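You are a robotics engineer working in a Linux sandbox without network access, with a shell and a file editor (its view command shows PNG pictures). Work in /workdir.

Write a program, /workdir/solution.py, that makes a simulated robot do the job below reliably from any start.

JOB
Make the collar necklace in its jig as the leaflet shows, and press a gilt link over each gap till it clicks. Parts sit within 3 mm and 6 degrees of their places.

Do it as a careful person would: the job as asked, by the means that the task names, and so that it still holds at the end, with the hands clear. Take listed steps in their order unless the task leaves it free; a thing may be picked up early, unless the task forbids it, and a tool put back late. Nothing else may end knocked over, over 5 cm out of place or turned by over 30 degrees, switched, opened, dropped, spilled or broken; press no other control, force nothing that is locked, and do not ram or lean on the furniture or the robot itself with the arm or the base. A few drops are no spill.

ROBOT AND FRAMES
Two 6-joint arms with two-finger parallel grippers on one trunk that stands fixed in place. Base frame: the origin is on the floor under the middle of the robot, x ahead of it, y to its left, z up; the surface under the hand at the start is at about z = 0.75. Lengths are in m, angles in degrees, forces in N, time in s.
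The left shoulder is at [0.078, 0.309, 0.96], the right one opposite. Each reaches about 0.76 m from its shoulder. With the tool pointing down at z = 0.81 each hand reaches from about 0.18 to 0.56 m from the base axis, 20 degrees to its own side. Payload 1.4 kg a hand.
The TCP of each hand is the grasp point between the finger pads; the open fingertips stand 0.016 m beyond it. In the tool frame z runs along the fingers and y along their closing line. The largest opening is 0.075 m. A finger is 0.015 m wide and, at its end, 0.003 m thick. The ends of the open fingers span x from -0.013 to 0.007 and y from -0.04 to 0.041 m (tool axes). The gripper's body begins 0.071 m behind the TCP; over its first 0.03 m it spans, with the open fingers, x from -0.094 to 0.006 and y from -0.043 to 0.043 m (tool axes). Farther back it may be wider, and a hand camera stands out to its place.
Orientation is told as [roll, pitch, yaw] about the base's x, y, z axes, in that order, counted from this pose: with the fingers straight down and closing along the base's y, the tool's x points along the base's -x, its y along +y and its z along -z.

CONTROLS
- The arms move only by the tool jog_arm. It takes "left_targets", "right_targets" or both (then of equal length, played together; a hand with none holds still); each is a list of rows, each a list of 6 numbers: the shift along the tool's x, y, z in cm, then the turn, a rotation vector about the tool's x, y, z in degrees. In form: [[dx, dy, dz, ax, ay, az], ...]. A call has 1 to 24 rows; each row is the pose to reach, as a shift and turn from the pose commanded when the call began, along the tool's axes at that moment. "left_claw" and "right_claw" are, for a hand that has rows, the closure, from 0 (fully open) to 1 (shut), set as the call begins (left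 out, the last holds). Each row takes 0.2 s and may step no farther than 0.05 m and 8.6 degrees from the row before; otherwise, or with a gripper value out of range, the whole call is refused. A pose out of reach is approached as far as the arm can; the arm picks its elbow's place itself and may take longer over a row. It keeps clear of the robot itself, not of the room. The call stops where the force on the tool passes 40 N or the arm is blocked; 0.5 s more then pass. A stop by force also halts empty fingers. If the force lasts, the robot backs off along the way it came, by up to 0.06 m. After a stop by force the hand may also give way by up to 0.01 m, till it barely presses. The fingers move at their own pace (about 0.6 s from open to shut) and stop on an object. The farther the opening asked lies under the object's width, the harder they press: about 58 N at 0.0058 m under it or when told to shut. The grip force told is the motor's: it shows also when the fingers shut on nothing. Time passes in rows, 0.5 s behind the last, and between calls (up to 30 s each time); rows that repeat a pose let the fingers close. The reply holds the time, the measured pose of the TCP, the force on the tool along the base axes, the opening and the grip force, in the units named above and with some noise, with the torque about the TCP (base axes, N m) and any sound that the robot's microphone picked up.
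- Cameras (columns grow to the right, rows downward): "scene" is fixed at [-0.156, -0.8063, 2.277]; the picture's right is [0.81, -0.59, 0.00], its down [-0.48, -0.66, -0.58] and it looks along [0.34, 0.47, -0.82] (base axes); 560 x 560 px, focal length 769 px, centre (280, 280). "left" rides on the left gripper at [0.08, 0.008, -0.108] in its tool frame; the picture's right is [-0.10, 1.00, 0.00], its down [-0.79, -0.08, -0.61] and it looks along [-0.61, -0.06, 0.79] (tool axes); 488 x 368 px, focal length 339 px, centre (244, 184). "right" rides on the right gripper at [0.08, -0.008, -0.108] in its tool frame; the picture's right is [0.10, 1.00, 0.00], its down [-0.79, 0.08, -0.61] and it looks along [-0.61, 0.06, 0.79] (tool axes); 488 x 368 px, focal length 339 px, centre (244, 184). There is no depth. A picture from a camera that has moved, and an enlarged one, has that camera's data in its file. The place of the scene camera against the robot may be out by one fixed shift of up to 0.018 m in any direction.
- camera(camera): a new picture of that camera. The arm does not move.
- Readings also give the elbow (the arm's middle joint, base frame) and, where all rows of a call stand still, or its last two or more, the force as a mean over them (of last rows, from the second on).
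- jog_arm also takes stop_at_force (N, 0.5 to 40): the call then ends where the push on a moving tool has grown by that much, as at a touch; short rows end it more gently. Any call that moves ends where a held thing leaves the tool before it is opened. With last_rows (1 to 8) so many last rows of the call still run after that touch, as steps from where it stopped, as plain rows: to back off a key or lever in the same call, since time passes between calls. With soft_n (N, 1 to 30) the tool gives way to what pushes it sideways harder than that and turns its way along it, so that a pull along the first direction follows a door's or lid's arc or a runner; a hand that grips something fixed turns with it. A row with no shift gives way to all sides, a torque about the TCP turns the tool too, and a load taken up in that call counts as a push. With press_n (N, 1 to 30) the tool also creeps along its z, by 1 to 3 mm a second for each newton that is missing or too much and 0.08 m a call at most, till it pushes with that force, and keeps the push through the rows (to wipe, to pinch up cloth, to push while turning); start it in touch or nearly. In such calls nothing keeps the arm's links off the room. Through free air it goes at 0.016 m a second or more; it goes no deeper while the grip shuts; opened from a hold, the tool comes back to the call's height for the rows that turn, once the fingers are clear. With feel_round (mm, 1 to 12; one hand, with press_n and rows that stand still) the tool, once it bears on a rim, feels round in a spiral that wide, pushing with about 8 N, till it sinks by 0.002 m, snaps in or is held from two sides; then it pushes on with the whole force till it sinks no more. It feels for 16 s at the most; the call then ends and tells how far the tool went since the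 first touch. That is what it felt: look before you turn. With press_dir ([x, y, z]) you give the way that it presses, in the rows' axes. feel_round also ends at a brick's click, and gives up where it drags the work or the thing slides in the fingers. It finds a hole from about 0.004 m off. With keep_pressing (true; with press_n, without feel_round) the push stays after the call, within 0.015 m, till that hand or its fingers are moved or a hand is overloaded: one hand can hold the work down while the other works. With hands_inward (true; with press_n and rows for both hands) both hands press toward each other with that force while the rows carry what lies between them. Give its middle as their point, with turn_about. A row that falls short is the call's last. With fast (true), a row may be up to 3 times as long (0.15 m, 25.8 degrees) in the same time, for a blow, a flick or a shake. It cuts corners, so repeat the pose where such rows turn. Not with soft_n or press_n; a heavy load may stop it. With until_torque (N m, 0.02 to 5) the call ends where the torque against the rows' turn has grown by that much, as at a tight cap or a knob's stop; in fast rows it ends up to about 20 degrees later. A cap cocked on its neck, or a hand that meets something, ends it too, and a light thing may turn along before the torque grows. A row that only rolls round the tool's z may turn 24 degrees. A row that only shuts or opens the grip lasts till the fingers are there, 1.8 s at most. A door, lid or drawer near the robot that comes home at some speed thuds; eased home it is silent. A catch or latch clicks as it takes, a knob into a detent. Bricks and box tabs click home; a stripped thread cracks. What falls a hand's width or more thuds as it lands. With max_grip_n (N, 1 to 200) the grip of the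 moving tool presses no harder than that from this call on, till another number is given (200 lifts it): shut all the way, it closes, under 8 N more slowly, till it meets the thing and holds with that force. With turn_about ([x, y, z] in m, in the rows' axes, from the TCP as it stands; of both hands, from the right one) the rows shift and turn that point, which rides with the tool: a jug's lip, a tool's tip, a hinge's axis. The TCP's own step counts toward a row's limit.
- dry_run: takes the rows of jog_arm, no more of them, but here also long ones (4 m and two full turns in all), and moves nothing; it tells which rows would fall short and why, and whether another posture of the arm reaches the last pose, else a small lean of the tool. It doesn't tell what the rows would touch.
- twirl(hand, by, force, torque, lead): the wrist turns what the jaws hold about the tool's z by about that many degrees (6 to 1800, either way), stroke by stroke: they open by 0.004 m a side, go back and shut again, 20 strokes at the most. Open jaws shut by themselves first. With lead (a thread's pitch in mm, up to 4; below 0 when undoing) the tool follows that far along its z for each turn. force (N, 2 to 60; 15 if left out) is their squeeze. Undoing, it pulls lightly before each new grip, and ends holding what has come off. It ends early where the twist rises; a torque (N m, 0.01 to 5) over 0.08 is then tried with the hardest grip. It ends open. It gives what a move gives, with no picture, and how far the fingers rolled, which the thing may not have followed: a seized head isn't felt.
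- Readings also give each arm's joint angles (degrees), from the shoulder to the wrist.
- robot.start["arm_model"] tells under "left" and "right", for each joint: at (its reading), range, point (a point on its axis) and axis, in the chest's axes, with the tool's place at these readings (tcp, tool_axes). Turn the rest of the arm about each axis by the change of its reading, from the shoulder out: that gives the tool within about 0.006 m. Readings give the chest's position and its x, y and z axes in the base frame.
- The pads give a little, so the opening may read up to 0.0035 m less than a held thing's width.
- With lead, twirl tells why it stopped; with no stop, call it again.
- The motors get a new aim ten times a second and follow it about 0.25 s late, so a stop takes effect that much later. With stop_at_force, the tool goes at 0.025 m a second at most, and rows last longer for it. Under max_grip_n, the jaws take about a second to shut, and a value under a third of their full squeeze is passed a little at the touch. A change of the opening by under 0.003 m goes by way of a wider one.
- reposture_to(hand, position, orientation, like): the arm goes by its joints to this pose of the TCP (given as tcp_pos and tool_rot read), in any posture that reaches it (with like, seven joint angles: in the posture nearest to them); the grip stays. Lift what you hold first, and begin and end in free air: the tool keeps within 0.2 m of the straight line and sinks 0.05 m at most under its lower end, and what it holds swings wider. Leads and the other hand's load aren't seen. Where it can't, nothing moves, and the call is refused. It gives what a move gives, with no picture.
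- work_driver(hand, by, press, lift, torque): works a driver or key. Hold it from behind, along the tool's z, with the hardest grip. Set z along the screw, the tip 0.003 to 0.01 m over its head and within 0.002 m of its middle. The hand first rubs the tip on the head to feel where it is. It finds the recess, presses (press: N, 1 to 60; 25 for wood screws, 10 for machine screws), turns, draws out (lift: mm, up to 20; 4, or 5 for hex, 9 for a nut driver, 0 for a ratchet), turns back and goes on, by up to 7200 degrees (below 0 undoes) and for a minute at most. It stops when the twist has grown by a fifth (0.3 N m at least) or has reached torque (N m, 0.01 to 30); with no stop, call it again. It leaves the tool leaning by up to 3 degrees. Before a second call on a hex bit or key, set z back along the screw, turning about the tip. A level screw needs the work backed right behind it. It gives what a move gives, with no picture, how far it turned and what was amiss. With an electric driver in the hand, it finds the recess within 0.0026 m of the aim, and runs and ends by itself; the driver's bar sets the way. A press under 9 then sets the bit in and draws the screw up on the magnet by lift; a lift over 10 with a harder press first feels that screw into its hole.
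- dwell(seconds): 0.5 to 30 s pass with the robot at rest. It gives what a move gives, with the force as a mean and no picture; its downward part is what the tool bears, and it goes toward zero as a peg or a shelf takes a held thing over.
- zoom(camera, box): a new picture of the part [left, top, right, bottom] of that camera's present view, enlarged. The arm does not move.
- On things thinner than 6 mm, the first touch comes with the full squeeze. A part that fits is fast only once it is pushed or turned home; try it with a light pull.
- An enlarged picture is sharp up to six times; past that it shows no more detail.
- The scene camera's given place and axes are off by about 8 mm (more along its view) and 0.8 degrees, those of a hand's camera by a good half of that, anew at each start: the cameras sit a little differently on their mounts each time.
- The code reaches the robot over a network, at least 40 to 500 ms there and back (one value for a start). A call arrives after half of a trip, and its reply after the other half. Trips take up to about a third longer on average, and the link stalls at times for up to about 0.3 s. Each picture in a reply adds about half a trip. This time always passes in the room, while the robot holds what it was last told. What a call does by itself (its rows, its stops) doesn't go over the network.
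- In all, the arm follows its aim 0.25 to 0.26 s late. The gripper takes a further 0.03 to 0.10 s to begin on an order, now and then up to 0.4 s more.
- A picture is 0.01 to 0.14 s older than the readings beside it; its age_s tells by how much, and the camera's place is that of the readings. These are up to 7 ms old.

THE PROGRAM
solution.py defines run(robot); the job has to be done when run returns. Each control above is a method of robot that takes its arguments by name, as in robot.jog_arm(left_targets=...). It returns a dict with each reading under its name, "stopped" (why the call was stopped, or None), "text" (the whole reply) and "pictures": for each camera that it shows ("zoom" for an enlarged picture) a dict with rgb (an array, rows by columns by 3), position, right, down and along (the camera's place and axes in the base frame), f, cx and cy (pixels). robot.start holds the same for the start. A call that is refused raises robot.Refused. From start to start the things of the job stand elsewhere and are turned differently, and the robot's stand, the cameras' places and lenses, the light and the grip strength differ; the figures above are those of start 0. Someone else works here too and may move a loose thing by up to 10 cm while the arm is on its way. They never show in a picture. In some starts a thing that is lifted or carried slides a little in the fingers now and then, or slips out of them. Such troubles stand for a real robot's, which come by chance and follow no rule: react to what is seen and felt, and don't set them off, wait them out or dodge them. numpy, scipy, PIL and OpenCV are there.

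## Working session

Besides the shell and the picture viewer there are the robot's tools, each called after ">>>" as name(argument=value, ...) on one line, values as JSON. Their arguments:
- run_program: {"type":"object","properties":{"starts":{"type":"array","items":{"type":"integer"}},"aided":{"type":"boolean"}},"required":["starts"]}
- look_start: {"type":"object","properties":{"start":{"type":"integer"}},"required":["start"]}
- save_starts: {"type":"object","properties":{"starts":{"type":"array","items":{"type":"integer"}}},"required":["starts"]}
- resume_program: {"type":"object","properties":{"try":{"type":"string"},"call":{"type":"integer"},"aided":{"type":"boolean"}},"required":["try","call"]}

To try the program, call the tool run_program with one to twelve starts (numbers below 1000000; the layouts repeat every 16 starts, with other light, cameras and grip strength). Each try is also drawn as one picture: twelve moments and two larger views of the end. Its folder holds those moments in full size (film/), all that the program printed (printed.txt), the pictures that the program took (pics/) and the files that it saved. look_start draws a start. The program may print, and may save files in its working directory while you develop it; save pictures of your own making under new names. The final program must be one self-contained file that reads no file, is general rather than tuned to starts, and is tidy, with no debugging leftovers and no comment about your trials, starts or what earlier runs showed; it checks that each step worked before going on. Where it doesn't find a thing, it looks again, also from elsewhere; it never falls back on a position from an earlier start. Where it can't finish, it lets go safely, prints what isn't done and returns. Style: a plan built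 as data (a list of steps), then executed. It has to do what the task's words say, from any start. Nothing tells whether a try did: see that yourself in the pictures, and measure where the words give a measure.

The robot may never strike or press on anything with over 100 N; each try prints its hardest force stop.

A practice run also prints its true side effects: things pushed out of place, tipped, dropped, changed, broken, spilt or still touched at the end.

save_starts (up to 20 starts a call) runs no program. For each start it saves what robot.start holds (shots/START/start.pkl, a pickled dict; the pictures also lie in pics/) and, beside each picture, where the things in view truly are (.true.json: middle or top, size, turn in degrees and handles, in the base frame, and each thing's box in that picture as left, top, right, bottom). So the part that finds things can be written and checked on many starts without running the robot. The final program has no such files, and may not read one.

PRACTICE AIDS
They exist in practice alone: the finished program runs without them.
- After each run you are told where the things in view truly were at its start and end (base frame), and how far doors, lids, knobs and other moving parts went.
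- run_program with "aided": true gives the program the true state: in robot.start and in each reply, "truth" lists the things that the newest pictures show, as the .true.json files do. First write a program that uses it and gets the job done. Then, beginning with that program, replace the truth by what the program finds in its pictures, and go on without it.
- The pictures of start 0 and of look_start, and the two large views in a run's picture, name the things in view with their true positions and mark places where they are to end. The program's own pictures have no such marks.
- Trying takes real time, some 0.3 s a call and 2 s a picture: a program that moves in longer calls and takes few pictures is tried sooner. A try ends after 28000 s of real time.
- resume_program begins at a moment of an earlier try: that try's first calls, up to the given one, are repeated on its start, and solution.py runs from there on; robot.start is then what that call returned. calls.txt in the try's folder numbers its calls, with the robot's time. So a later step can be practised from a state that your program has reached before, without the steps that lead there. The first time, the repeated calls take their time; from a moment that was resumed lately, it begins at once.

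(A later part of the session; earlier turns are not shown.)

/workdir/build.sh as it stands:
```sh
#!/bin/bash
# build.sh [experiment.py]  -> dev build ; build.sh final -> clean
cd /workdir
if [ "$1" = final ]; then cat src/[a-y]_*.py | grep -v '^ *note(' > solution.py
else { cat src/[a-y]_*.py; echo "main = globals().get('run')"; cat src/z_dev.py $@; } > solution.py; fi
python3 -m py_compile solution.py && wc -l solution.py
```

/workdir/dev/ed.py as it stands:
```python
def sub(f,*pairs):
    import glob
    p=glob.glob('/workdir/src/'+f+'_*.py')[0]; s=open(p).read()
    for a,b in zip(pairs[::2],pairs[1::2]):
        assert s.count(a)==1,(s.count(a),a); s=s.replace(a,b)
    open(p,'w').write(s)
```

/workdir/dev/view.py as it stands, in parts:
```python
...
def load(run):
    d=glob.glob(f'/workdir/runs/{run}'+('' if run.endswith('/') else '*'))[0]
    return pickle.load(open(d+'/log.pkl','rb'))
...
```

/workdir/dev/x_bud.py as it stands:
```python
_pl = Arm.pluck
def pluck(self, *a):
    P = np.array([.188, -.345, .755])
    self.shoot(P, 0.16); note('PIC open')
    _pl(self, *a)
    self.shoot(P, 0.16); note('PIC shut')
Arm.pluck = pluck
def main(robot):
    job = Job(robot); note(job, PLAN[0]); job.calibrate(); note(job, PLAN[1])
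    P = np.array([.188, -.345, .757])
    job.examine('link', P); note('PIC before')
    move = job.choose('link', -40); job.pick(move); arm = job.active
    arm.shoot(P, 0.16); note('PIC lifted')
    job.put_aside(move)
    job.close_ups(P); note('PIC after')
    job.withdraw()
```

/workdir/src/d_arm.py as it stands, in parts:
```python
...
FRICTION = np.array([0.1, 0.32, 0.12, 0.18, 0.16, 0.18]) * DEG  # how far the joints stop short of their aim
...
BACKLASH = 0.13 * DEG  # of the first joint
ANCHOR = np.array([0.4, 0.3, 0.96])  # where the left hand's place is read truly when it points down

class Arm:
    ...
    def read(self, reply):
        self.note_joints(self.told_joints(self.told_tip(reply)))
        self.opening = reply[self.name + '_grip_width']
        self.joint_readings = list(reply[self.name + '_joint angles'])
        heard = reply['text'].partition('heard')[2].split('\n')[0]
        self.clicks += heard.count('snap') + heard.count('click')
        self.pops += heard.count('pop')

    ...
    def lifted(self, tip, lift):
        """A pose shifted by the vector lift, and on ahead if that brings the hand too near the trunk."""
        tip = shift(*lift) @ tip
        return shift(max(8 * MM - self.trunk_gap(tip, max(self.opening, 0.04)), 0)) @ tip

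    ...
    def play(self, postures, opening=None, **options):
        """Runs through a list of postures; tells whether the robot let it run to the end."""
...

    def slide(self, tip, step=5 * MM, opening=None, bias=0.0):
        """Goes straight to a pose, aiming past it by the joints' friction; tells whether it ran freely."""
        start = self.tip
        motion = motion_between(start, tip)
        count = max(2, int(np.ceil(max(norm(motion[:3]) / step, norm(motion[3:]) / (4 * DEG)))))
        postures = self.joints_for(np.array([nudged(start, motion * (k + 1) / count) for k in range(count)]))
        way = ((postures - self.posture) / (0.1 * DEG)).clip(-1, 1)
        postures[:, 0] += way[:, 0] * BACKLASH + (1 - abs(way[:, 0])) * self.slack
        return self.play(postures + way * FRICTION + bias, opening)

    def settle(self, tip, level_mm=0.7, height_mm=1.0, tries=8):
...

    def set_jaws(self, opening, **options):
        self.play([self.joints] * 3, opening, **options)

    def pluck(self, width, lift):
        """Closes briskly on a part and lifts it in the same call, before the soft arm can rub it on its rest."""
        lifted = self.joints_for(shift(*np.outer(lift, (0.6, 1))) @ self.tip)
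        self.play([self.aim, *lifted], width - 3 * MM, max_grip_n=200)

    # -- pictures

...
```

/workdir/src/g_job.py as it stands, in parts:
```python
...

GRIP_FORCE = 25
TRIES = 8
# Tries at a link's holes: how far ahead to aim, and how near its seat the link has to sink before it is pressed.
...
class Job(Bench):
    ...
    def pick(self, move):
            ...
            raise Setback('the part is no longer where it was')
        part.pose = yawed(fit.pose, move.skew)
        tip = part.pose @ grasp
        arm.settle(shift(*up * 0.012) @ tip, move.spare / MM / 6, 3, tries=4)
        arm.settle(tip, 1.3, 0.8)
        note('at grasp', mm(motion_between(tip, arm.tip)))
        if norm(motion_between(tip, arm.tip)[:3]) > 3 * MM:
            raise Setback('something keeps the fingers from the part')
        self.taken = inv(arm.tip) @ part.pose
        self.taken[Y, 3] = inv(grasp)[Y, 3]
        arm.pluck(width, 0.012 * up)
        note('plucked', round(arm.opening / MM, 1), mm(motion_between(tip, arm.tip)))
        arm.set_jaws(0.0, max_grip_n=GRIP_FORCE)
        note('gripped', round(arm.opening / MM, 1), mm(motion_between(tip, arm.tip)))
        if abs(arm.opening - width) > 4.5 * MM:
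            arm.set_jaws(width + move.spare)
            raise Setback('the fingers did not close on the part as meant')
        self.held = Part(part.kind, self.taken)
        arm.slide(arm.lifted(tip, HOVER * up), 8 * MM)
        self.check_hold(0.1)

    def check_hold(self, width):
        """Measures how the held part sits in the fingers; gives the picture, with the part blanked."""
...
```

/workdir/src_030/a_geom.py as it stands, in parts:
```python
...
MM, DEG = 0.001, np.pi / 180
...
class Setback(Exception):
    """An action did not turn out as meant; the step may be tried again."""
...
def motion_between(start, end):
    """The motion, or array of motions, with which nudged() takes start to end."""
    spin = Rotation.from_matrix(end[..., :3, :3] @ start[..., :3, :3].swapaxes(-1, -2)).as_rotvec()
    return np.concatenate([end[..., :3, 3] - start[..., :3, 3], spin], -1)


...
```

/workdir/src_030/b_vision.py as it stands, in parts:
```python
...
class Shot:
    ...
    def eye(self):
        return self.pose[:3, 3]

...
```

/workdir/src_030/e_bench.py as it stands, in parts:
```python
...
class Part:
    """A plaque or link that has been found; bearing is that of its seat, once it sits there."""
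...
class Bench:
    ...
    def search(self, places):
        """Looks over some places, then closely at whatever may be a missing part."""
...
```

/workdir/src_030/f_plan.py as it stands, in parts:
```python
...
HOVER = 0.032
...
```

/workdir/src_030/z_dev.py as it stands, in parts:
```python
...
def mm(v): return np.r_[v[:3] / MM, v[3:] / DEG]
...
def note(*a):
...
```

View /workdir/pics/a.png

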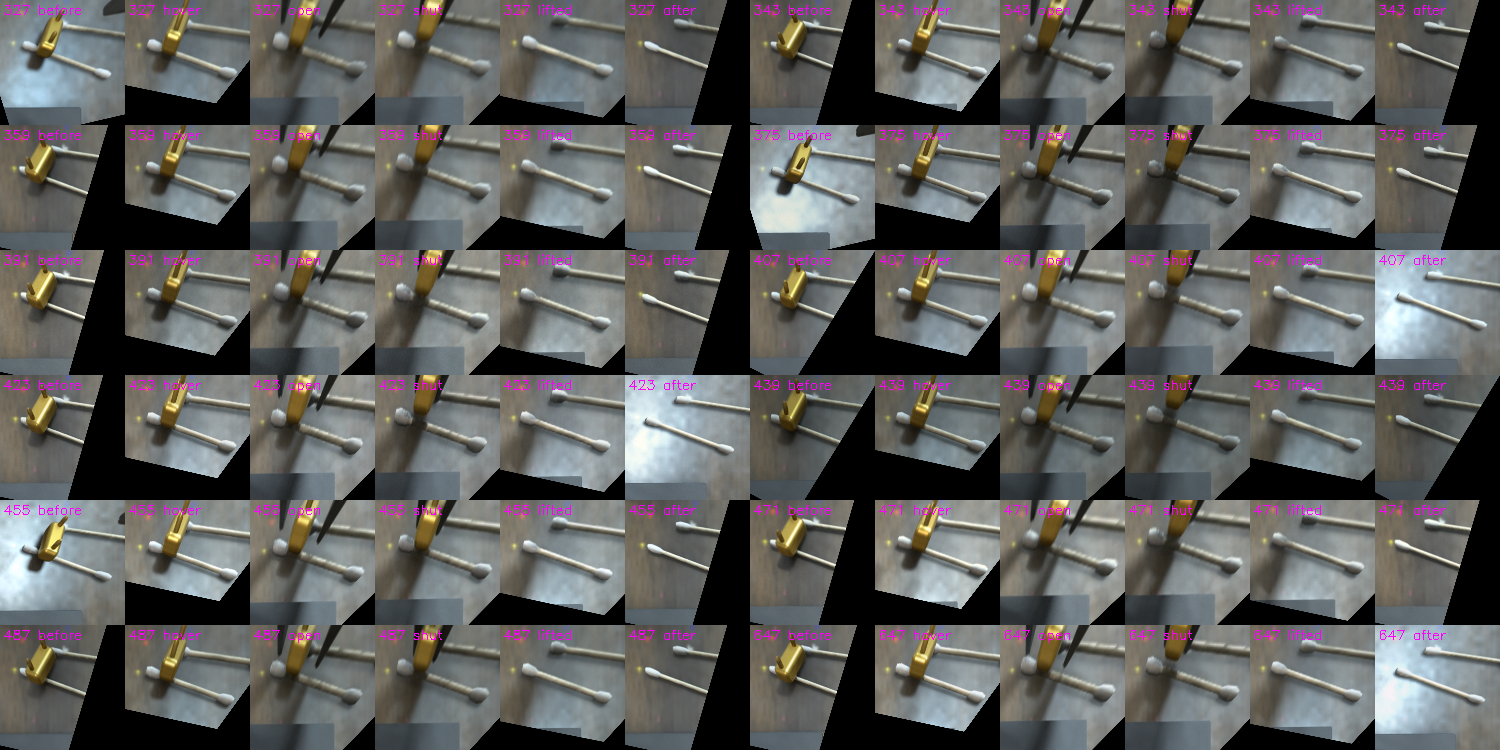

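```bash
cd /workdir; grep -n "slide(" src/*.py | grep -c opening; grep -h "did not close" runs/0[23]*/printed.txt | wc -l; cp src_030/*.py src/; cat > /tmp/e.py <<'E'
exec(open('/workdir/dev/ed.py').read())
sub('g','''        arm.set_jaws(0.0, max_grip_n=GRIP_FORCE)
        note('gripped', round(arm.opening / MM, 1), mm(motion_between(tip, arm.tip)))
        if abs(arm.opening - width) > 4.5 * MM:
            arm.set_jaws(width + move.spare)
            raise Setback('the fingers did not close on the part as meant')
        self.taken = inv(arm.tip) @ part.pose
        self.taken[Y, 3] = inv(grasp)[Y, 3]
        self.held = Part(part.kind, self.taken)
        arm.slide(arm.lifted(tip, HOVER * up), 8 * MM)
''','''        self.taken = inv(arm.tip) @ part.pose
        self.taken[Y, 3] = inv(grasp)[Y, 3]
        arm.pluck(width, arm.lifted(tip, HOVER * up))
        self.held = Part(part.kind, self.taken)
        note('gripped', round(arm.opening / MM, 1), mm(motion_between(tip, arm.tip)))
        if abs(arm.opening - width) > 4.5 * MM:
            raise Setback('the fingers did not close on the part as meant')
''','GRIP_FORCE = 25\n','')
sub('d','''    def set_jaws(self, opening, **options):
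        self.play([self.joints] * 3, opening, **options)
''','''    def set_jaws(self, opening, **options):
        self.play([self.joints] * 3, opening, **options)

    def pluck(self, width, tip):
        """Closes on a part and at once lifts it to a pose, shoulder first, so as not to rub what it lies on."""
        braced = self.joints - 2 * FRICTION * np.eye(6)[1]
        self.play([self.aim, braced, *self.straight_to(tip, 8 * MM)], width - SQUEEZE, max_grip_n=UNLIMITED_GRIP)
        self.set_jaws(0.0, max_grip_n=GRIP_FORCE)
''','''    def slide(self, tip, step=5 * MM, opening=None, bias=0.0):
        """Goes straight to a pose, aiming past it by the joints' friction; tells whether it ran freely."""
''','''    def straight_to(self, tip, step):
        """The aims that take the hand straight to a pose: they lie ahead of it by the joints' friction."""
''','''        return self.play(postures + way * FRICTION + bias, opening)
''','''        return postures + way * FRICTION

    def slide(self, tip, step=5 * MM, bias=0.0):
        """Goes straight to a pose; tells whether it ran freely."""
        return self.play(self.straight_to(tip, step) + bias)
''','''ANCHOR = np.array''','''GRIP_FORCE, UNLIMITED_GRIP = 25, 200
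SQUEEZE = 3.5 * MM  # how far under a part's width the jaws are told to close at first
ANCHOR = np.array''')
E
python3 /tmp/e.py; grep -n "slide(" src/*.py | cut -c1-150; sed -i "s/    job.put_aside(move)/    job.put_aside(move)/" dev/x_bud.py; ./build.sh dev/x_bud.py; python3 - <<'E'
import pickle,glob
for d in sorted(glob.glob('/workdir/runs/039_*'))[:6]:
    C=pickle.load(open(d+'/log.pkl','rb'))['calls']
    i=[i for i,c in enumerate(C) if c[1].get('max_grip_n')==200][0]
    print(C[i][1]['right_targets'][0], open(d+'/calls.txt').read().split('\n')[i-3:i+3])
E
```

```text
2
2
src/d_arm.py:225:    def slide(self, tip, step=5 * MM, bias=0.0):
src/d_arm.py:236:            if attempt == tries or not self.slide(tip, bias=bias):
src/d_arm.py:251:        if not (self.slide(goal, 6 * MM) or self.slide(goal, 6 * MM)):
src/g_job.py:153:            arm.slide(shift(z=-MM) @ tip, 2 * MM)
src/g_job.py:161:        arm.slide(shift(z=-min(under_part, hand_gap(relief, arm.tip, arm.opening, 1))) @ arm.tip)
src/g_job.py:211:        arm.slide(shift(*way_in[:2], HOVER) @ goal @ inv(self.held.pose))
src/g_job.py:243:        arm.slide(shift(*4 * MM * outward[:2], -2.5 * MM) @ tip, 2 * MM)
src/g_job.py:277:                arm.slide(shift(z=-depth) @ start, 4 * MM)
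1947 solution.py
[0.0, 4.163336342344337e-15, 0.0, -1.1629185264906498e-15, -2.3537910791985305e-15, -1.0637113251325703e-15] ['78 167.2 s jog_arm', '79 168.2 s jog_arm', '80 168.2 s zoom', '81 169.7 s jog_arm', '82 169.7 s zoom', '83 170.9 s jog_arm']
[1.1102230246251565e-14, 2.7755575615628914e-15, 0.0, -1.1593137360179215e-15, 5.578960796433684e-15, -5.303559385095719e-16] ['76 173.6 s jog_arm', '77 175.0 s jog_arm', '78 175.2 s zoom', '79 176.8 s jog_arm', '80 177.0 s zoom', '81 178.4 s jog_arm']
[-5.551115123125783e-15, 0.0, 0.0, -7.893179128203412e-16, -2.1235775811309143e-15, 1.5914802632899721e-15] ['81 186.8 s jog_arm', '82 188.1 s jog_arm', '83 188.3 s zoom', '84 190.1 s jog_arm', '85 190.4 s zoom', '86 192.0 s jog_arm']
[1.1102230246251565e-14, 0.0, 1.1102230246251565e-14, -5.46276742105421e-17, 2.119098004470236e-15, -1.6238055509049537e-15] ['75 162.8 s jog_arm', '76 164.0 s jog_arm', '77 164.0 s zoom', '78 165.5 s jog_arm', '79 165.6 s zoom', '80 166.8 s jog_arm']
[-5.551115123125783e-15, -1.3877787807814457e-15, 0.0, -4.534353284769815e-16, -3.4401492027688997e-15, 6.015016350174756e-16] ['76 174.3 s jog_arm', '77 175.7 s jog_arm', '78 176.0 s zoom', '79 177.7 s jog_arm', '80 177.9 s zoom', '81 179.3 s jog_arm']
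[0.0, -4.163336342344337e-15, 0.0, 1.6937218791002433e-15, 5.57732307549816e-16, 3.175372207593661e-15] ['76 167.0 s jog_arm', '77 168.2 s jog_arm', '78 168.3 s zoom', '79 169.8 s jog_arm', '80 169.9 s zoom', '81 171.2 s jog_arm']
```

```bash
cd /workdir; grep -l "did not close" runs/0[23]*/printed.txt; grep -h -B4 "did not close" runs/0[123]*/notes.txt | cut -c1-170 | head -30; cat runs/02[689]_*/notes.txt | python3 -c "
import sys,re,collections,numpy as np
w=None;D=collections.defaultdict(list)
for l in sys.stdin:
    m=re.search(r'MOVE .* w(\d+)\+',l)
    if m: w=m[1]
    m=re.search(r'gripped ([\d.]+)',l)
    if m: D[w].append(float(m[1]))
for k,v in D.items(): print(k,len(v),np.percentile(v,[0,2,50,98,100]))
"
```

```text
runs/026_start112/printed.txt
runs/027_start50/printed.txt
[626/169] MOVE link -120 from [ 111. -235. 771.] up 1.00 cost 1.7 right g519 w29+14 p-25>-25 final
[629/170] hover [ 4.4 4.8 1.1 -0. -0.1 4.6] share 0.56/69 at [ 115. -230.6 771.8] tilt 0 err [-3. -4.6 3.8] yaw 15.2 truetilt 90
[633/170] at grasp [ 0.8 -0.3 0.2 -0. -0.1 -0. ]
[634/170] gripped 0.0 [ 1.9 -0.9 -0. -0.1 -0.3 0.1]
[635/170] SETBACK join link -120 the fingers did not close on the part as meant 
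--
[320/114] REPLY None ["left hand out of reach, approached as far as the arm can: row 3 (row 3: the arm would meet the robot's body; short by 0.005 m and 0.0 degrees)"] [-
[324/114] at grasp [-0.2 0.1 0.3 0. 0.2 -0. ]
[325/114] gripped 21.5 [-0.2 0.6 -0.5 0.1 0.1 -0. ]
[326/114] REPLY None ['heard: thud'] [-0.9, -0.3, 0.3]
[326/114] SETBACK lay green -100 the fingers did not close on the part as meant 
59 37 [58.3   58.3   58.5   58.768 59.2  ]
57 37 [55.9 55.9 56.1 56.4 56.4]
34 290 [32.8 32.9 33.  33.6 36. ]
29 397 [ 0.  27.9 28.1 28.4 29.3]
12 34 [10.7   10.832 11.    11.434 11.5  ]
9 2 [8.7   8.708 8.9   9.092 9.1  ]
17 1 [16.2 16.2 16.2 16.2 16.2]
```

>>> run_program(starts=[327,391,423,503,519,535,551,567,583,599,615,631])

```text
start 327: the program ran to its end; ended at 207 s after 104 calls; force stops 0; side effects: none; picture: runs/040_start327/film.png
truly, at the start (base frame, m): centre plaque middle [0.356, -0.286, 0.763], turned -98.0 degrees; painted plaque middle [0.441, 0.221, 0.763], turned -9.0 degrees; painted plaque middle [0.597, 0.14, 0.763], turned 90.0 degrees; painted plaque middle [0.362, 0.306, 0.763], turned -105.0 degrees; painted plaque middle [0.488, 0.135, 0.763], turned -38.0 degrees; painted plaque middle [0.436, 0.336, 0.761], turned 32.0 degrees; painted plaque middle [0.52, 0.324, 0.762], turned 175.0 degrees; painted plaque middle [0.393, 0.14, 0.763], turned 90.0 degrees; painted plaque middle [0.573, 0.271, 0.763], turned 1.0 degrees; gilt link middle [0.699, -0.396, 0.761], turned 139.0 degrees; gilt link middle [0.611, -0.208, 0.768], turned -123.0 degrees; gilt link middle [0.676, -0.286, 0.756], turned -74.0 degrees; gilt link middle [0.348, -0.192, 0.766], turned -22.0 degrees; gilt link middle [0.438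, -0.301, 0.766], turned 45.0 degrees; gilt link middle [0.509, -0.434, 0.758], turned 164.0 degrees; gilt link middle [0.387, -0.398, 0.766], turned -134.0 degrees
truly, at the end (base frame, m): centre plaque middle [0.356, -0.286, 0.763], turned -98.0 degrees; painted plaque middle [0.441, 0.221, 0.763], turned -9.0 degrees; painted plaque middle [0.597, 0.14, 0.763], turned 90.0 degrees; painted plaque middle [0.362, 0.306, 0.763], turned -105.0 degrees; painted plaque middle [0.488, 0.135, 0.763], turned -38.0 degrees; painted plaque middle [0.436, 0.336, 0.761], turned 32.0 degrees; painted plaque middle [0.52, 0.324, 0.762], turned 175.0 degrees; painted plaque middle [0.393, 0.14, 0.763], turned 90.0 degrees; painted plaque middle [0.573, 0.271, 0.763], turned 1.0 degrees; gilt link middle [0.375, -0.16, 0.766], turned 130.0 degrees; gilt link middle [0.611, -0.208, 0.768], turned -123.0 degrees; gilt link middle [0.676, -0.286, 0.756], turned -74.0 degrees; gilt link middle [0.348, -0.192, 0.766], turned -22.0 degrees; gilt link middle [0.438, -0.301, 0.766], turned 45.0 degrees; gilt link middle [0.509, -0.434, 0.758], turned 164.0 degrees; gilt link middle [0.387, -0.398, 0.766], turned -134.0 degrees

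start 391: the program ran to its end; ended at 219 s after 102 calls; force stops 0; side effects: none; picture: runs/040_start391/film.png
truly, at the start (base frame, m): centre plaque middle [0.356, -0.286, 0.763], turned -98.0 degrees; painted plaque middle [0.441, 0.221, 0.763], turned -9.0 degrees; painted plaque middle [0.597, 0.14, 0.763], turned 90.0 degrees; painted plaque middle [0.362, 0.306, 0.763], turned -105.0 degrees; painted plaque middle [0.488, 0.135, 0.763], turned -38.0 degrees; painted plaque middle [0.436, 0.336, 0.761], turned 32.0 degrees; painted plaque middle [0.52, 0.324, 0.762], turned 175.0 degrees; painted plaque middle [0.393, 0.14, 0.763], turned 90.0 degrees; gilt link middle [0.699, -0.396, 0.761], turned 139.0 degrees; gilt link middle [0.676, -0.286, 0.756], turned -74.0 degrees; gilt link middle [0.348, -0.192, 0.766], turned -22.0 degrees; gilt link middle [0.438, -0.301, 0.766], turned 45.0 degrees; gilt link middle [0.509, -0.434, 0.758], turned 164.0 degrees; gilt link middle [0.387, -0.398, 0.766], turned -134.0 degrees; gilt link middle [0.52, -0.361, 0.764], turned -91.0 degrees; gilt link middle [0.445, -0.406, 0.766], turned -142.0 degrees
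truly, at the end (base frame, m): centre plaque middle [0.356, -0.286, 0.763], turned -98.0 degrees; painted plaque middle [0.441, 0.221, 0.763], turned -9.0 degrees; painted plaque middle [0.362, 0.306, 0.763], turned -105.0 degrees; painted plaque middle [0.393, 0.14, 0.763], turned 90.0 degrees; painted plaque middle [0.573, 0.271, 0.763], turned 1.0 degrees; gilt link middle [0.372, -0.159, 0.766], turned 130.0 degrees; gilt link middle [0.611, -0.208, 0.768], turned -123.0 degrees; gilt link middle [0.676, -0.286, 0.756], turned -74.0 degrees; gilt link middle [0.348, -0.192, 0.766], turned -22.0 degrees; gilt link middle [0.438, -0.301, 0.766], turned 45.0 degrees; gilt link middle [0.509, -0.434, 0.758], turned 164.0 degrees; gilt link middle [0.387, -0.398, 0.766], turned -134.0 degrees; gilt link middle [0.52, -0.361, 0.764], turned -91.0 degrees; gilt link middle [0.445, -0.406, 0.766], turned -142.0 degrees; painted t-shirt middle [0.453, 0.489, 0.782], its own corners (two of the hem, then the upper outer ends) [[0.374, 0.485, 0.751], [0.446, 0.493, 0.751], [0.502, 0.391, 0.751], [0.398, 0.566, 0.751]], the middle of its top edge [0.537, 0.467, 0.755], 20% lying open; polishing cloth middle [0.471, -0.705, 0.768], its own corners [[0.403, -0.63, 0.755], [0.384, -0.713, 0.756], [0.552, -0.727, 0.751], [0.512, -0.607, 0.751]], 24% lying open

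start 423: the program ran to its end; ended at 225 s after 105 calls; force stops 0; side effects: none; picture: runs/040_start423/film.png
truly, at the start (base frame, m): centre plaque middle [0.356, -0.286, 0.763], turned -98.0 degrees; painted plaque middle [0.441, 0.221, 0.763], turned -9.0 degrees; painted plaque middle [0.597, 0.14, 0.763], turned 90.0 degrees; painted plaque middle [0.362, 0.306, 0.763], turned -105.0 degrees; painted plaque middle [0.488, 0.135, 0.763], turned -38.0 degrees; painted plaque middle [0.436, 0.336, 0.761], turned 32.0 degrees; painted plaque middle [0.52, 0.324, 0.762], turned 175.0 degrees; painted plaque middle [0.393, 0.14, 0.763], turned 90.0 degrees; painted plaque middle [0.573, 0.271, 0.763], turned 1.0 degrees; gilt link middle [0.699, -0.396, 0.761], turned 139.0 degrees; gilt link middle [0.676, -0.286, 0.756], turned -74.0 degrees; gilt link middle [0.438, -0.301, 0.766], turned 45.0 degrees; gilt link middle [0.509, -0.434, 0.758], turned 164.0 degrees; gilt link middle [0.387, -0.398, 0.766], turned -134.0 degrees; gilt link middle [0.52, -0.361, 0.764], turned -91.0 degrees; gilt link middle [0.445, -0.406, 0.766], turned -142.0 degrees
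truly, at the end (base frame, m): centre plaque middle [0.356, -0.286, 0.763], turned -98.0 degrees; painted plaque middle [0.441, 0.221, 0.763], turned -9.0 degrees; painted plaque middle [0.597, 0.14, 0.763], turned 90.0 degrees; painted plaque middle [0.488, 0.135, 0.763], turned -38.0 degrees; painted plaque middle [0.436, 0.336, 0.761], turned 32.0 degrees; painted plaque middle [0.52, 0.324, 0.762], turned 175.0 degrees; painted plaque middle [0.393, 0.14, 0.763], turned 90.0 degrees; painted plaque middle [0.573, 0.271, 0.763], turned 1.0 degrees; gilt link middle [0.374, -0.161, 0.766], turned 130.0 degrees; gilt link middle [0.611, -0.208, 0.768], turned -123.0 degrees; gilt link middle [0.676, -0.286, 0.756], turned -74.0 degrees; gilt link middle [0.348, -0.192, 0.766], turned -22.0 degrees; gilt link middle [0.438, -0.301, 0.766], turned 45.0 degrees; gilt link middle [0.509, -0.434, 0.758], turned 164.0 degrees; gilt link middle [0.387, -0.398, 0.766], turned -134.0 degrees; gilt link middle [0.52, -0.361, 0.764], turned -91.0 degrees

start 503: the program ran to its end; ended at 241 s after 101 calls; force stops 0; side effects: none; picture: runs/040_start503/film.png
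truly, at the start (base frame, m): centre plaque middle [0.356, -0.286, 0.763], turned -98.0 degrees; painted plaque middle [0.441, 0.221, 0.763], turned -9.0 degrees; painted plaque middle [0.597, 0.14, 0.763], turned 90.0 degrees; painted plaque middle [0.362, 0.306, 0.763], turned -105.0 degrees; painted plaque middle [0.488, 0.135, 0.763], turned -38.0 degrees; painted plaque middle [0.436, 0.336, 0.761], turned 32.0 degrees; painted plaque middle [0.52, 0.324, 0.762], turned 175.0 degrees; painted plaque middle [0.393, 0.14, 0.763], turned 90.0 degrees; painted plaque middle [0.573, 0.271, 0.763], turned 1.0 degrees; gilt link middle [0.699, -0.396, 0.761], turned 139.0 degrees; gilt link middle [0.611, -0.208, 0.768], turned -123.0 degrees; gilt link middle [0.676, -0.286, 0.756], turned -74.0 degrees; gilt link middle [0.348, -0.192, 0.766], turned -22.0 degrees; gilt link middle [0.438, -0.301, 0.766], turned 45.0 degrees; gilt link middle [0.509, -0.434, 0.758], turned 164.0 degrees; gilt link middle [0.387, -0.398, 0.766], turned -134.0 degrees
truly, at the end (base frame, m): centre plaque middle [0.356, -0.286, 0.763], turned -98.0 degrees; painted plaque middle [0.441, 0.221, 0.763], turned -9.0 degrees; painted plaque middle [0.597, 0.14, 0.763], turned 90.0 degrees; painted plaque middle [0.362, 0.306, 0.763], turned -105.0 degrees; painted plaque middle [0.488, 0.135, 0.763], turned -38.0 degrees; painted plaque middle [0.436, 0.336, 0.761], turned 32.0 degrees; painted plaque middle [0.52, 0.324, 0.762], turned 175.0 degrees; painted plaque middle [0.393, 0.14, 0.763], turned 90.0 degrees; painted plaque middle [0.573, 0.271, 0.763], turned 1.0 degrees; gilt link middle [0.376, -0.159, 0.766], turned 130.0 degrees; gilt link middle [0.611, -0.208, 0.768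], turned -123.0 degrees; gilt link middle [0.676, -0.286, 0.756], turned -74.0 degrees; gilt link middle [0.348, -0.192, 0.766], turned -22.0 degrees; gilt link middle [0.438, -0.301, 0.766], turned 45.0 degrees; gilt link middle [0.509, -0.434, 0.758], turned 164.0 degrees; gilt link middle [0.387, -0.398, 0.766], turned -134.0 degrees

start 519: the program ran to its end; ended at 253 s after 111 calls; force stops 0; side effects: none; picture: runs/040_start519/film.png
truly, at the start (base frame, m): centre plaque middle [0.356, -0.286, 0.763], turned -98.0 degrees; painted plaque middle [0.441, 0.221, 0.763], turned -9.0 degrees; painted plaque middle [0.597, 0.14, 0.763], turned 90.0 degrees; painted plaque middle [0.362, 0.306, 0.763], turned -105.0 degrees; painted plaque middle [0.488, 0.135, 0.763], turned -38.0 degrees; painted plaque middle [0.436, 0.336, 0.761], turned 32.0 degrees; painted plaque middle [0.52, 0.324, 0.762], turned 175.0 degrees; painted plaque middle [0.393, 0.14, 0.763], turned 90.0 degrees; painted plaque middle [0.573, 0.271, 0.763], turned 1.0 degrees; gilt link middle [0.699, -0.396, 0.761], turned 139.0 degrees; gilt link middle [0.611, -0.208, 0.768], turned -123.0 degrees; gilt link middle [0.676, -0.286, 0.756], turned -74.0 degrees; gilt link middle [0.348, -0.192, 0.766], turned -22.0 degrees; gilt link middle [0.438, -0.301, 0.766], turned 45.0 degrees; gilt link middle [0.509, -0.434, 0.758], turned 164.0 degrees; gilt link middle [0.387, -0.398, 0.766], turned -134.0 degrees
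truly, at the end (base frame, m): centre plaque middle [0.356, -0.286, 0.763], turned -98.0 degrees; painted plaque middle [0.441, 0.221, 0.763], turned -9.0 degrees; painted plaque middle [0.597, 0.14, 0.763], turned 90.0 degrees; painted plaque middle [0.488, 0.135, 0.763], turned -38.0 degrees; painted plaque middle [0.52, 0.324, 0.762], turned 176.0 degrees; painted plaque middle [0.573, 0.271, 0.763], turned 1.0 degrees; gilt link middle [0.375, -0.161, 0.766], turned 130.0 degrees; gilt link middle [0.611, -0.208, 0.768], turned -123.0 degrees; gilt link middle [0.676, -0.286, 0.756], turned -74.0 degrees; gilt link middle [0.348, -0.192, 0.766], turned -22.0 degrees; gilt link middle [0.438, -0.301, 0.766], turned 45.0 degrees; gilt link middle [0.509, -0.434, 0.758], turned 164.0 degrees; gilt link middle [0.387, -0.398, 0.766], turned -134.0 degrees; gilt link middle [0.52, -0.361, 0.764], turned -91.0 degrees; gilt link middle [0.445, -0.406, 0.766], turned -142.0 degrees; painted t-shirt middle [0.453, 0.489, 0.782], its own corners (two of the hem, then the upper outer ends) [[0.374, 0.485, 0.751], [0.446, 0.493, 0.751], [0.502, 0.391, 0.751], [0.398, 0.566, 0.751]], the middle of its top edge [0.537, 0.467, 0.755], 20% lying open

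start 535: the program ran to its end; ended at 208 s after 99 calls; force stops 0; side effects: none; picture: runs/040_start535/film.png
truly, at the start (base frame, m): centre plaque middle [0.356, -0.286, 0.763], turned -98.0 degrees; painted plaque middle [0.441, 0.221, 0.763], turned -9.0 degrees; painted plaque middle [0.597, 0.14, 0.763], turned 90.0 degrees; painted plaque middle [0.362, 0.306, 0.763], turned -105.0 degrees; painted plaque middle [0.488, 0.135, 0.763], turned -38.0 degrees; painted plaque middle [0.436, 0.336, 0.761], turned 32.0 degrees; painted plaque middle [0.52, 0.324, 0.762], turned 175.0 degrees; painted plaque middle [0.393, 0.14, 0.763], turned 90.0 degrees; painted plaque middle [0.573, 0.271, 0.763], turned 1.0 degrees; gilt link middle [0.699, -0.396, 0.761], turned 139.0 degrees; gilt link middle [0.611, -0.208, 0.768], turned -123.0 degrees; gilt link middle [0.676, -0.286, 0.756], turned -74.0 degrees; gilt link middle [0.348, -0.192, 0.766], turned -22.0 degrees; gilt link middle [0.438, -0.301, 0.766], turned 45.0 degrees; gilt link middle [0.509, -0.434, 0.758], turned 164.0 degrees; gilt link middle [0.387, -0.398, 0.766], turned -134.0 degrees
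truly, at the end (base frame, m): centre plaque middle [0.356, -0.286, 0.763], turned -98.0 degrees; painted plaque middle [0.441, 0.221, 0.763], turned -9.0 degrees; painted plaque middle [0.597, 0.14, 0.763], turned 90.0 degrees; painted plaque middle [0.362, 0.306, 0.763], turned -105.0 degrees; painted plaque middle [0.488, 0.135, 0.763], turned -38.0 degrees; painted plaque middle [0.436, 0.336, 0.761], turned 32.0 degrees; painted plaque middle [0.52, 0.324, 0.762], turned 175.0 degrees; painted plaque middle [0.393, 0.14, 0.763], turned 90.0 degrees; painted plaque middle [0.573, 0.271, 0.763], turned 1.0 degrees; gilt link middle [0.376, -0.161, 0.766], turned 130.0 degrees; gilt link middle [0.611, -0.208, 0.768], turned -123.0 degrees; gilt link middle [0.676, -0.286, 0.756], turned -74.0 degrees; gilt link middle [0.348, -0.192, 0.766], turned -22.0 degrees; gilt link middle [0.438, -0.301, 0.766], turned 45.0 degrees; gilt link middle [0.509, -0.434, 0.758], turned 164.0 degrees; gilt link middle [0.387, -0.398, 0.766], turned -134.0 degrees

start 551: the program ran to its end; ended at 225 s after 105 calls; force stops 0; side effects: none; picture: runs/040_start551/film.png
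truly, at the start (base frame, m): centre plaque middle [0.356, -0.286, 0.763], turned -98.0 degrees; painted plaque middle [0.441, 0.221, 0.763], turned -9.0 degrees; painted plaque middle [0.597, 0.14, 0.763], turned 90.0 degrees; painted plaque middle [0.362, 0.306, 0.763], turned -105.0 degrees; painted plaque middle [0.488, 0.135, 0.763], turned -38.0 degrees; painted plaque middle [0.436, 0.336, 0.761], turned 32.0 degrees; painted plaque middle [0.52, 0.324, 0.762], turned 175.0 degrees; painted plaque middle [0.393, 0.14, 0.763], turned 90.0 degrees; gilt link middle [0.699, -0.396, 0.761], turned 139.0 degrees; gilt link middle [0.611, -0.208, 0.768], turned -123.0 degrees; gilt link middle [0.676, -0.286, 0.756], turned -74.0 degrees; gilt link middle [0.348, -0.192, 0.766], turned -22.0 degrees; gilt link middle [0.438, -0.301, 0.766], turned 45.0 degrees; gilt link middle [0.509, -0.434, 0.758], turned 164.0 degrees; gilt link middle [0.387, -0.398, 0.766], turned -134.0 degrees; gilt link middle [0.52, -0.361, 0.764], turned -91.0 degrees
truly, at the end (base frame, m): centre plaque middle [0.356, -0.286, 0.763], turned -98.0 degrees; painted plaque middle [0.441, 0.221, 0.763], turned -9.0 degrees; painted plaque middle [0.597, 0.14, 0.763], turned 90.0 degrees; painted plaque middle [0.488, 0.135, 0.763], turned -38.0 degrees; painted plaque middle [0.436, 0.336, 0.761], turned 32.0 degrees; painted plaque middle [0.52, 0.324, 0.762], turned 175.0 degrees; painted plaque middle [0.573, 0.271, 0.763], turned 1.0 degrees; gilt link middle [0.375, -0.159, 0.766], turned 130.0 degrees; gilt link middle [0.611, -0.208, 0.768], turned -123.0 degrees; gilt link middle [0.676, -0.286, 0.756], turned -74.0 degrees; gilt link middle [0.348, -0.192, 0.766], turned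 -22.0 degrees; gilt link middle [0.438, -0.301, 0.766], turned 45.0 degrees; gilt link middle [0.509, -0.434, 0.758], turned 164.0 degrees; gilt link middle [0.387, -0.398, 0.766], turned -134.0 degrees; gilt link middle [0.52, -0.361, 0.764], turned -91.0 degrees; gilt link middle [0.445, -0.406, 0.766], turned -142.0 degrees

start 567: the program ran to its end; ended at 205 s after 101 calls; force stops 0; side effects: none; picture: runs/040_start567/film.png
truly, at the start (base frame, m): centre plaque middle [0.356, -0.286, 0.763], turned -98.0 degrees; painted plaque middle [0.441, 0.221, 0.763], turned -9.0 degrees; painted plaque middle [0.597, 0.14, 0.763], turned 90.0 degrees; painted plaque middle [0.362, 0.306, 0.763], turned -105.0 degrees; painted plaque middle [0.488, 0.135, 0.763], turned -38.0 degrees; painted plaque middle [0.436, 0.336, 0.761], turned 32.0 degrees; painted plaque middle [0.52, 0.324, 0.762], turned 175.0 degrees; painted plaque middle [0.393, 0.14, 0.763], turned 90.0 degrees; painted plaque middle [0.573, 0.271, 0.763], turned 1.0 degrees; gilt link middle [0.699, -0.396, 0.761], turned 139.0 degrees; gilt link middle [0.611, -0.208, 0.768], turned -123.0 degrees; gilt link middle [0.676, -0.286, 0.756], turned -74.0 degrees; gilt link middle [0.348, -0.192, 0.766], turned -22.0 degrees; gilt link middle [0.438, -0.301, 0.766], turned 45.0 degrees; gilt link middle [0.509, -0.434, 0.758], turned 164.0 degrees; gilt link middle [0.387, -0.398, 0.766], turned -134.0 degrees
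truly, at the end (base frame, m): centre plaque middle [0.356, -0.286, 0.763], turned -98.0 degrees; painted plaque middle [0.441, 0.221, 0.763], turned -9.0 degrees; painted plaque middle [0.597, 0.14, 0.763], turned 90.0 degrees; painted plaque middle [0.362, 0.306, 0.763], turned -105.0 degrees; painted plaque middle [0.488, 0.135, 0.763], turned -38.0 degrees; painted plaque middle [0.436, 0.336, 0.761], turned 32.0 degrees; painted plaque middle [0.52, 0.324, 0.762], turned 175.0 degrees; painted plaque middle [0.393, 0.14, 0.763], turned 90.0 degrees; painted plaque middle [0.573, 0.271, 0.763], turned 1.0 degrees; gilt link middle [0.376, -0.159, 0.766], turned 130.0 degrees; gilt link middle [0.611, -0.208, 0.768], turned -123.0 degrees; gilt link middle [0.676, -0.286, 0.756], turned -74.0 degrees; gilt link middle [0.438, -0.301, 0.766], turned 45.0 degrees; gilt link middle [0.509, -0.434, 0.758], turned 164.0 degrees; gilt link middle [0.387, -0.398, 0.766], turned -134.0 degrees; gilt link middle [0.52, -0.361, 0.764], turned -91.0 degrees

start 583: the program ran to its end; ended at 212 s after 105 calls; force stops 0; side effects: none; picture: runs/040_start583/film.png
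truly, at the start (base frame, m): centre plaque middle [0.356, -0.286, 0.763], turned -98.0 degrees; painted plaque middle [0.441, 0.221, 0.763], turned -9.0 degrees; painted plaque middle [0.597, 0.14, 0.763], turned 90.0 degrees; painted plaque middle [0.362, 0.306, 0.763], turned -105.0 degrees; painted plaque middle [0.488, 0.135, 0.763], turned -38.0 degrees; painted plaque middle [0.436, 0.336, 0.761], turned 32.0 degrees; painted plaque middle [0.52, 0.324, 0.762], turned 175.0 degrees; painted plaque middle [0.393, 0.14, 0.763], turned 90.0 degrees; painted plaque middle [0.573, 0.271, 0.763], turned 1.0 degrees; gilt link middle [0.699, -0.396, 0.761], turned 139.0 degrees; gilt link middle [0.611, -0.208, 0.768], turned -123.0 degrees; gilt link middle [0.676, -0.286, 0.756], turned -74.0 degrees; gilt link middle [0.348, -0.192, 0.766], turned -22.0 degrees; gilt link middle [0.438, -0.301, 0.766], turned 45.0 degrees; gilt link middle [0.509, -0.434, 0.758], turned 164.0 degrees; gilt link middle [0.387, -0.398, 0.766], turned -134.0 degrees
truly, at the end (base frame, m): centre plaque middle [0.356, -0.286, 0.763], turned -98.0 degrees; painted plaque middle [0.441, 0.221, 0.763], turned -9.0 degrees; painted plaque middle [0.597, 0.14, 0.763], turned 90.0 degrees; painted plaque middle [0.362, 0.306, 0.763], turned -105.0 degrees; painted plaque middle [0.488, 0.135, 0.763], turned -38.0 degrees; painted plaque middle [0.436, 0.336, 0.761], turned 32.0 degrees; painted plaque middle [0.52, 0.324, 0.762], turned 175.0 degrees; painted plaque middle [0.393, 0.14, 0.763], turned 90.0 degrees; painted plaque middle [0.573, 0.271, 0.763], turned 1.0 degrees; gilt link middle [0.377, -0.158, 0.766], turned 130.0 degrees; gilt link middle [0.611, -0.208, 0.768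], turned -123.0 degrees; gilt link middle [0.676, -0.286, 0.756], turned -74.0 degrees; gilt link middle [0.425, -0.199, 0.766], turned -27.0 degrees; gilt link middle [0.438, -0.301, 0.766], turned 45.0 degrees; gilt link middle [0.509, -0.434, 0.758], turned 164.0 degrees; gilt link middle [0.387, -0.398, 0.766], turned -134.0 degrees

start 599: the program ran to its end; ended at 223 s after 108 calls; force stops 0; side effects: none; picture: runs/040_start599/film.png
truly, at the start (base frame, m): centre plaque middle [0.356, -0.286, 0.763], turned -98.0 degrees; painted plaque middle [0.441, 0.221, 0.763], turned -9.0 degrees; painted plaque middle [0.597, 0.14, 0.763], turned 90.0 degrees; painted plaque middle [0.362, 0.306, 0.763], turned -105.0 degrees; painted plaque middle [0.488, 0.135, 0.763], turned -38.0 degrees; painted plaque middle [0.436, 0.336, 0.761], turned 32.0 degrees; painted plaque middle [0.52, 0.324, 0.762], turned 175.0 degrees; painted plaque middle [0.393, 0.14, 0.763], turned 90.0 degrees; painted plaque middle [0.573, 0.271, 0.763], turned 1.0 degrees; gilt link middle [0.699, -0.396, 0.761], turned 139.0 degrees; gilt link middle [0.611, -0.208, 0.768], turned -123.0 degrees; gilt link middle [0.676, -0.286, 0.756], turned -74.0 degrees; gilt link middle [0.348, -0.192, 0.766], turned -22.0 degrees; gilt link middle [0.438, -0.301, 0.766], turned 45.0 degrees; gilt link middle [0.509, -0.434, 0.758], turned 164.0 degrees; gilt link middle [0.387, -0.398, 0.766], turned -134.0 degrees
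truly, at the end (base frame, m): centre plaque middle [0.356, -0.286, 0.763], turned -98.0 degrees; painted plaque middle [0.441, 0.221, 0.763], turned -9.0 degrees; painted plaque middle [0.597, 0.14, 0.763], turned 90.0 degrees; painted plaque middle [0.362, 0.306, 0.763], turned -105.0 degrees; painted plaque middle [0.488, 0.135, 0.763], turned -38.0 degrees; painted plaque middle [0.436, 0.336, 0.761], turned 32.0 degrees; painted plaque middle [0.52, 0.324, 0.762], turned 175.0 degrees; painted plaque middle [0.393, 0.14, 0.763], turned 90.0 degrees; painted plaque middle [0.573, 0.271, 0.763], turned 1.0 degrees; gilt link middle [0.375, -0.157, 0.766], turned 130.0 degrees; gilt link middle [0.611, -0.208, 0.768], turned -123.0 degrees; gilt link middle [0.676, -0.286, 0.756], turned -74.0 degrees; gilt link middle [0.348, -0.192, 0.766], turned -22.0 degrees; gilt link middle [0.438, -0.301, 0.766], turned 45.0 degrees; gilt link middle [0.509, -0.434, 0.758], turned 164.0 degrees; gilt link middle [0.387, -0.398, 0.766], turned -134.0 degrees

start 615: the program ran to its end; ended at 226 s after 100 calls; force stops 0; side effects: none; picture: runs/040_start615/film.png
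truly, at the start (base frame, m): centre plaque middle [0.356, -0.286, 0.763], turned -98.0 degrees; painted plaque middle [0.441, 0.221, 0.763], turned -9.0 degrees; painted plaque middle [0.597, 0.14, 0.763], turned 90.0 degrees; painted plaque middle [0.362, 0.306, 0.763], turned -105.0 degrees; painted plaque middle [0.488, 0.135, 0.763], turned -38.0 degrees; painted plaque middle [0.436, 0.336, 0.761], turned 32.0 degrees; painted plaque middle [0.52, 0.324, 0.762], turned 175.0 degrees; painted plaque middle [0.393, 0.14, 0.763], turned 90.0 degrees; painted plaque middle [0.573, 0.271, 0.763], turned 1.0 degrees; gilt link middle [0.699, -0.396, 0.761], turned 139.0 degrees; gilt link middle [0.611, -0.208, 0.768], turned -123.0 degrees; gilt link middle [0.676, -0.286, 0.756], turned -74.0 degrees; gilt link middle [0.348, -0.192, 0.766], turned -22.0 degrees; gilt link middle [0.438, -0.301, 0.766], turned 45.0 degrees; gilt link middle [0.509, -0.434, 0.758], turned 164.0 degrees; gilt link middle [0.387, -0.398, 0.766], turned -134.0 degrees
truly, at the end (base frame, m): centre plaque middle [0.356, -0.286, 0.763], turned -98.0 degrees; painted plaque middle [0.441, 0.221, 0.763], turned -9.0 degrees; painted plaque middle [0.597, 0.14, 0.763], turned 90.0 degrees; painted plaque middle [0.362, 0.306, 0.763], turned -105.0 degrees; painted plaque middle [0.488, 0.135, 0.763], turned -38.0 degrees; painted plaque middle [0.436, 0.336, 0.761], turned 32.0 degrees; painted plaque middle [0.52, 0.324, 0.762], turned 175.0 degrees; painted plaque middle [0.393, 0.14, 0.763], turned 90.0 degrees; painted plaque middle [0.573, 0.271, 0.763], turned 1.0 degrees; gilt link middle [0.375, -0.158, 0.766], turned 130.0 degrees; gilt link middle [0.611, -0.208, 0.768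], turned -123.0 degrees; gilt link middle [0.676, -0.286, 0.756], turned -74.0 degrees; gilt link middle [0.348, -0.192, 0.766], turned -22.0 degrees; gilt link middle [0.438, -0.301, 0.766], turned 45.0 degrees; gilt link middle [0.509, -0.434, 0.758], turned 164.0 degrees; gilt link middle [0.387, -0.398, 0.766], turned -134.0 degrees

start 631: the program ran to its end; ended at 211 s after 103 calls; force stops 0; side effects: none; picture: runs/040_start631/film.png
truly, at the start (base frame, m): centre plaque middle [0.356, -0.286, 0.763], turned -98.0 degrees; painted plaque middle [0.441, 0.221, 0.763], turned -9.0 degrees; painted plaque middle [0.597, 0.14, 0.763], turned 90.0 degrees; painted plaque middle [0.362, 0.306, 0.763], turned -105.0 degrees; painted plaque middle [0.488, 0.135, 0.763], turned -38.0 degrees; painted plaque middle [0.436, 0.336, 0.761], turned 32.0 degrees; painted plaque middle [0.52, 0.324, 0.762], turned 175.0 degrees; painted plaque middle [0.393, 0.14, 0.763], turned 90.0 degrees; painted plaque middle [0.573, 0.271, 0.763], turned 1.0 degrees; gilt link middle [0.699, -0.396, 0.761], turned 139.0 degrees; gilt link middle [0.611, -0.208, 0.768], turned -123.0 degrees; gilt link middle [0.676, -0.286, 0.756], turned -74.0 degrees; gilt link middle [0.348, -0.192, 0.766], turned -22.0 degrees; gilt link middle [0.438, -0.301, 0.766], turned 45.0 degrees; gilt link middle [0.509, -0.434, 0.758], turned 164.0 degrees; gilt link middle [0.387, -0.398, 0.766], turned -134.0 degrees
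truly, at the end (base frame, m): centre plaque middle [0.356, -0.286, 0.763], turned -98.0 degrees; painted plaque middle [0.441, 0.221, 0.763], turned -9.0 degrees; painted plaque middle [0.597, 0.14, 0.763], turned 90.0 degrees; painted plaque middle [0.362, 0.306, 0.763], turned -105.0 degrees; painted plaque middle [0.488, 0.135, 0.763], turned -38.0 degrees; painted plaque middle [0.436, 0.336, 0.761], turned 32.0 degrees; painted plaque middle [0.52, 0.324, 0.762], turned 175.0 degrees; painted plaque middle [0.393, 0.14, 0.763], turned 90.0 degrees; painted plaque middle [0.573, 0.271, 0.763], turned 1.0 degrees; gilt link middle [0.376, -0.161, 0.766], turned 130.0 degrees; gilt link middle [0.611, -0.208, 0.768], turned -123.0 degrees; gilt link middle [0.676, -0.286, 0.756], turned -74.0 degrees; gilt link middle [0.348, -0.192, 0.766], turned -22.0 degrees; gilt link middle [0.438, -0.301, 0.766], turned 45.0 degrees; gilt link middle [0.509, -0.434, 0.758], turned 164.0 degrees; gilt link middle [0.387, -0.398, 0.766], turned -134.0 degrees
```

```bash
cd /workdir && cat build.sh && ./build.sh final && wc -l solution.py && cp solution.py solution_041.py && rm -rf src_041 && cp -r src src_041 && python3 -m pyflakes solution.py 2>&1 | head; diff solution_030.py solution.py
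```

```text
#!/bin/bash
# build.sh [experiment.py]  -> dev build ; build.sh final -> clean
cd /workdir
if [ "$1" = final ]; then cat src/[a-y]_*.py | grep -v '^ *note(' > solution.py
else { cat src/[a-y]_*.py; echo "main = globals().get('run')"; cat src/z_dev.py $@; } > solution.py; fi
python3 -m py_compile solution.py && wc -l solution.py
1843 solution.py
1843 solution.py
python3.13: No module named pyflakes
803a804,805
> GRIP_FORCE, UNLIMITED_GRIP = 25, 200
> SQUEEZE = 3.5 * MM  # how far under a part's width the jaws are told to close at first
1005,1006c1007,1008
<     def slide(self, tip, step=5 * MM, opening=None, bias=0.0):
<         """Goes straight to a pose, aiming past it by the joints' friction; tells whether it ran freely."""
---
>     def straight_to(self, tip, step):
>         """The aims that take the hand straight to a pose: they lie ahead of it by the joints' friction."""
1013c1015,1019
<         return self.play(postures + way * FRICTION + bias, opening)
---
>         return postures + way * FRICTION
> 
>     def slide(self, tip, step=5 * MM, bias=0.0):
>         """Goes straight to a pose; tells whether it ran freely."""
>         return self.play(self.straight_to(tip, step) + bias)
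1052a1059,1064
>     def pluck(self, width, tip):
>         """Closes on a part and at once lifts it to a pose, shoulder first, so as not to rub what it lies on."""
>         braced = self.joints - 2 * FRICTION * np.eye(6)[1]
>         self.play([self.aim, braced, *self.straight_to(tip, 8 * MM)], width - SQUEEZE, max_grip_n=UNLIMITED_GRIP)
>         self.set_jaws(0.0, max_grip_n=GRIP_FORCE)
> 
1466d1477
< GRIP_FORCE = 25
1542,1545d1552
<         arm.set_jaws(0.0, max_grip_n=GRIP_FORCE)
<         if abs(arm.opening - width) > 4.5 * MM:
<             arm.set_jaws(width + move.spare)
<             raise Setback('the fingers did not close on the part as meant')
1547a1555
>         arm.pluck(width, arm.lifted(tip, HOVER * up))
1549c1557,1558
<         arm.slide(arm.lifted(tip, HOVER * up), 8 * MM)
---
>         if abs(arm.opening - width) > 4.5 * MM:
>             raise Setback('the fingers did not close on the part as meant')
```

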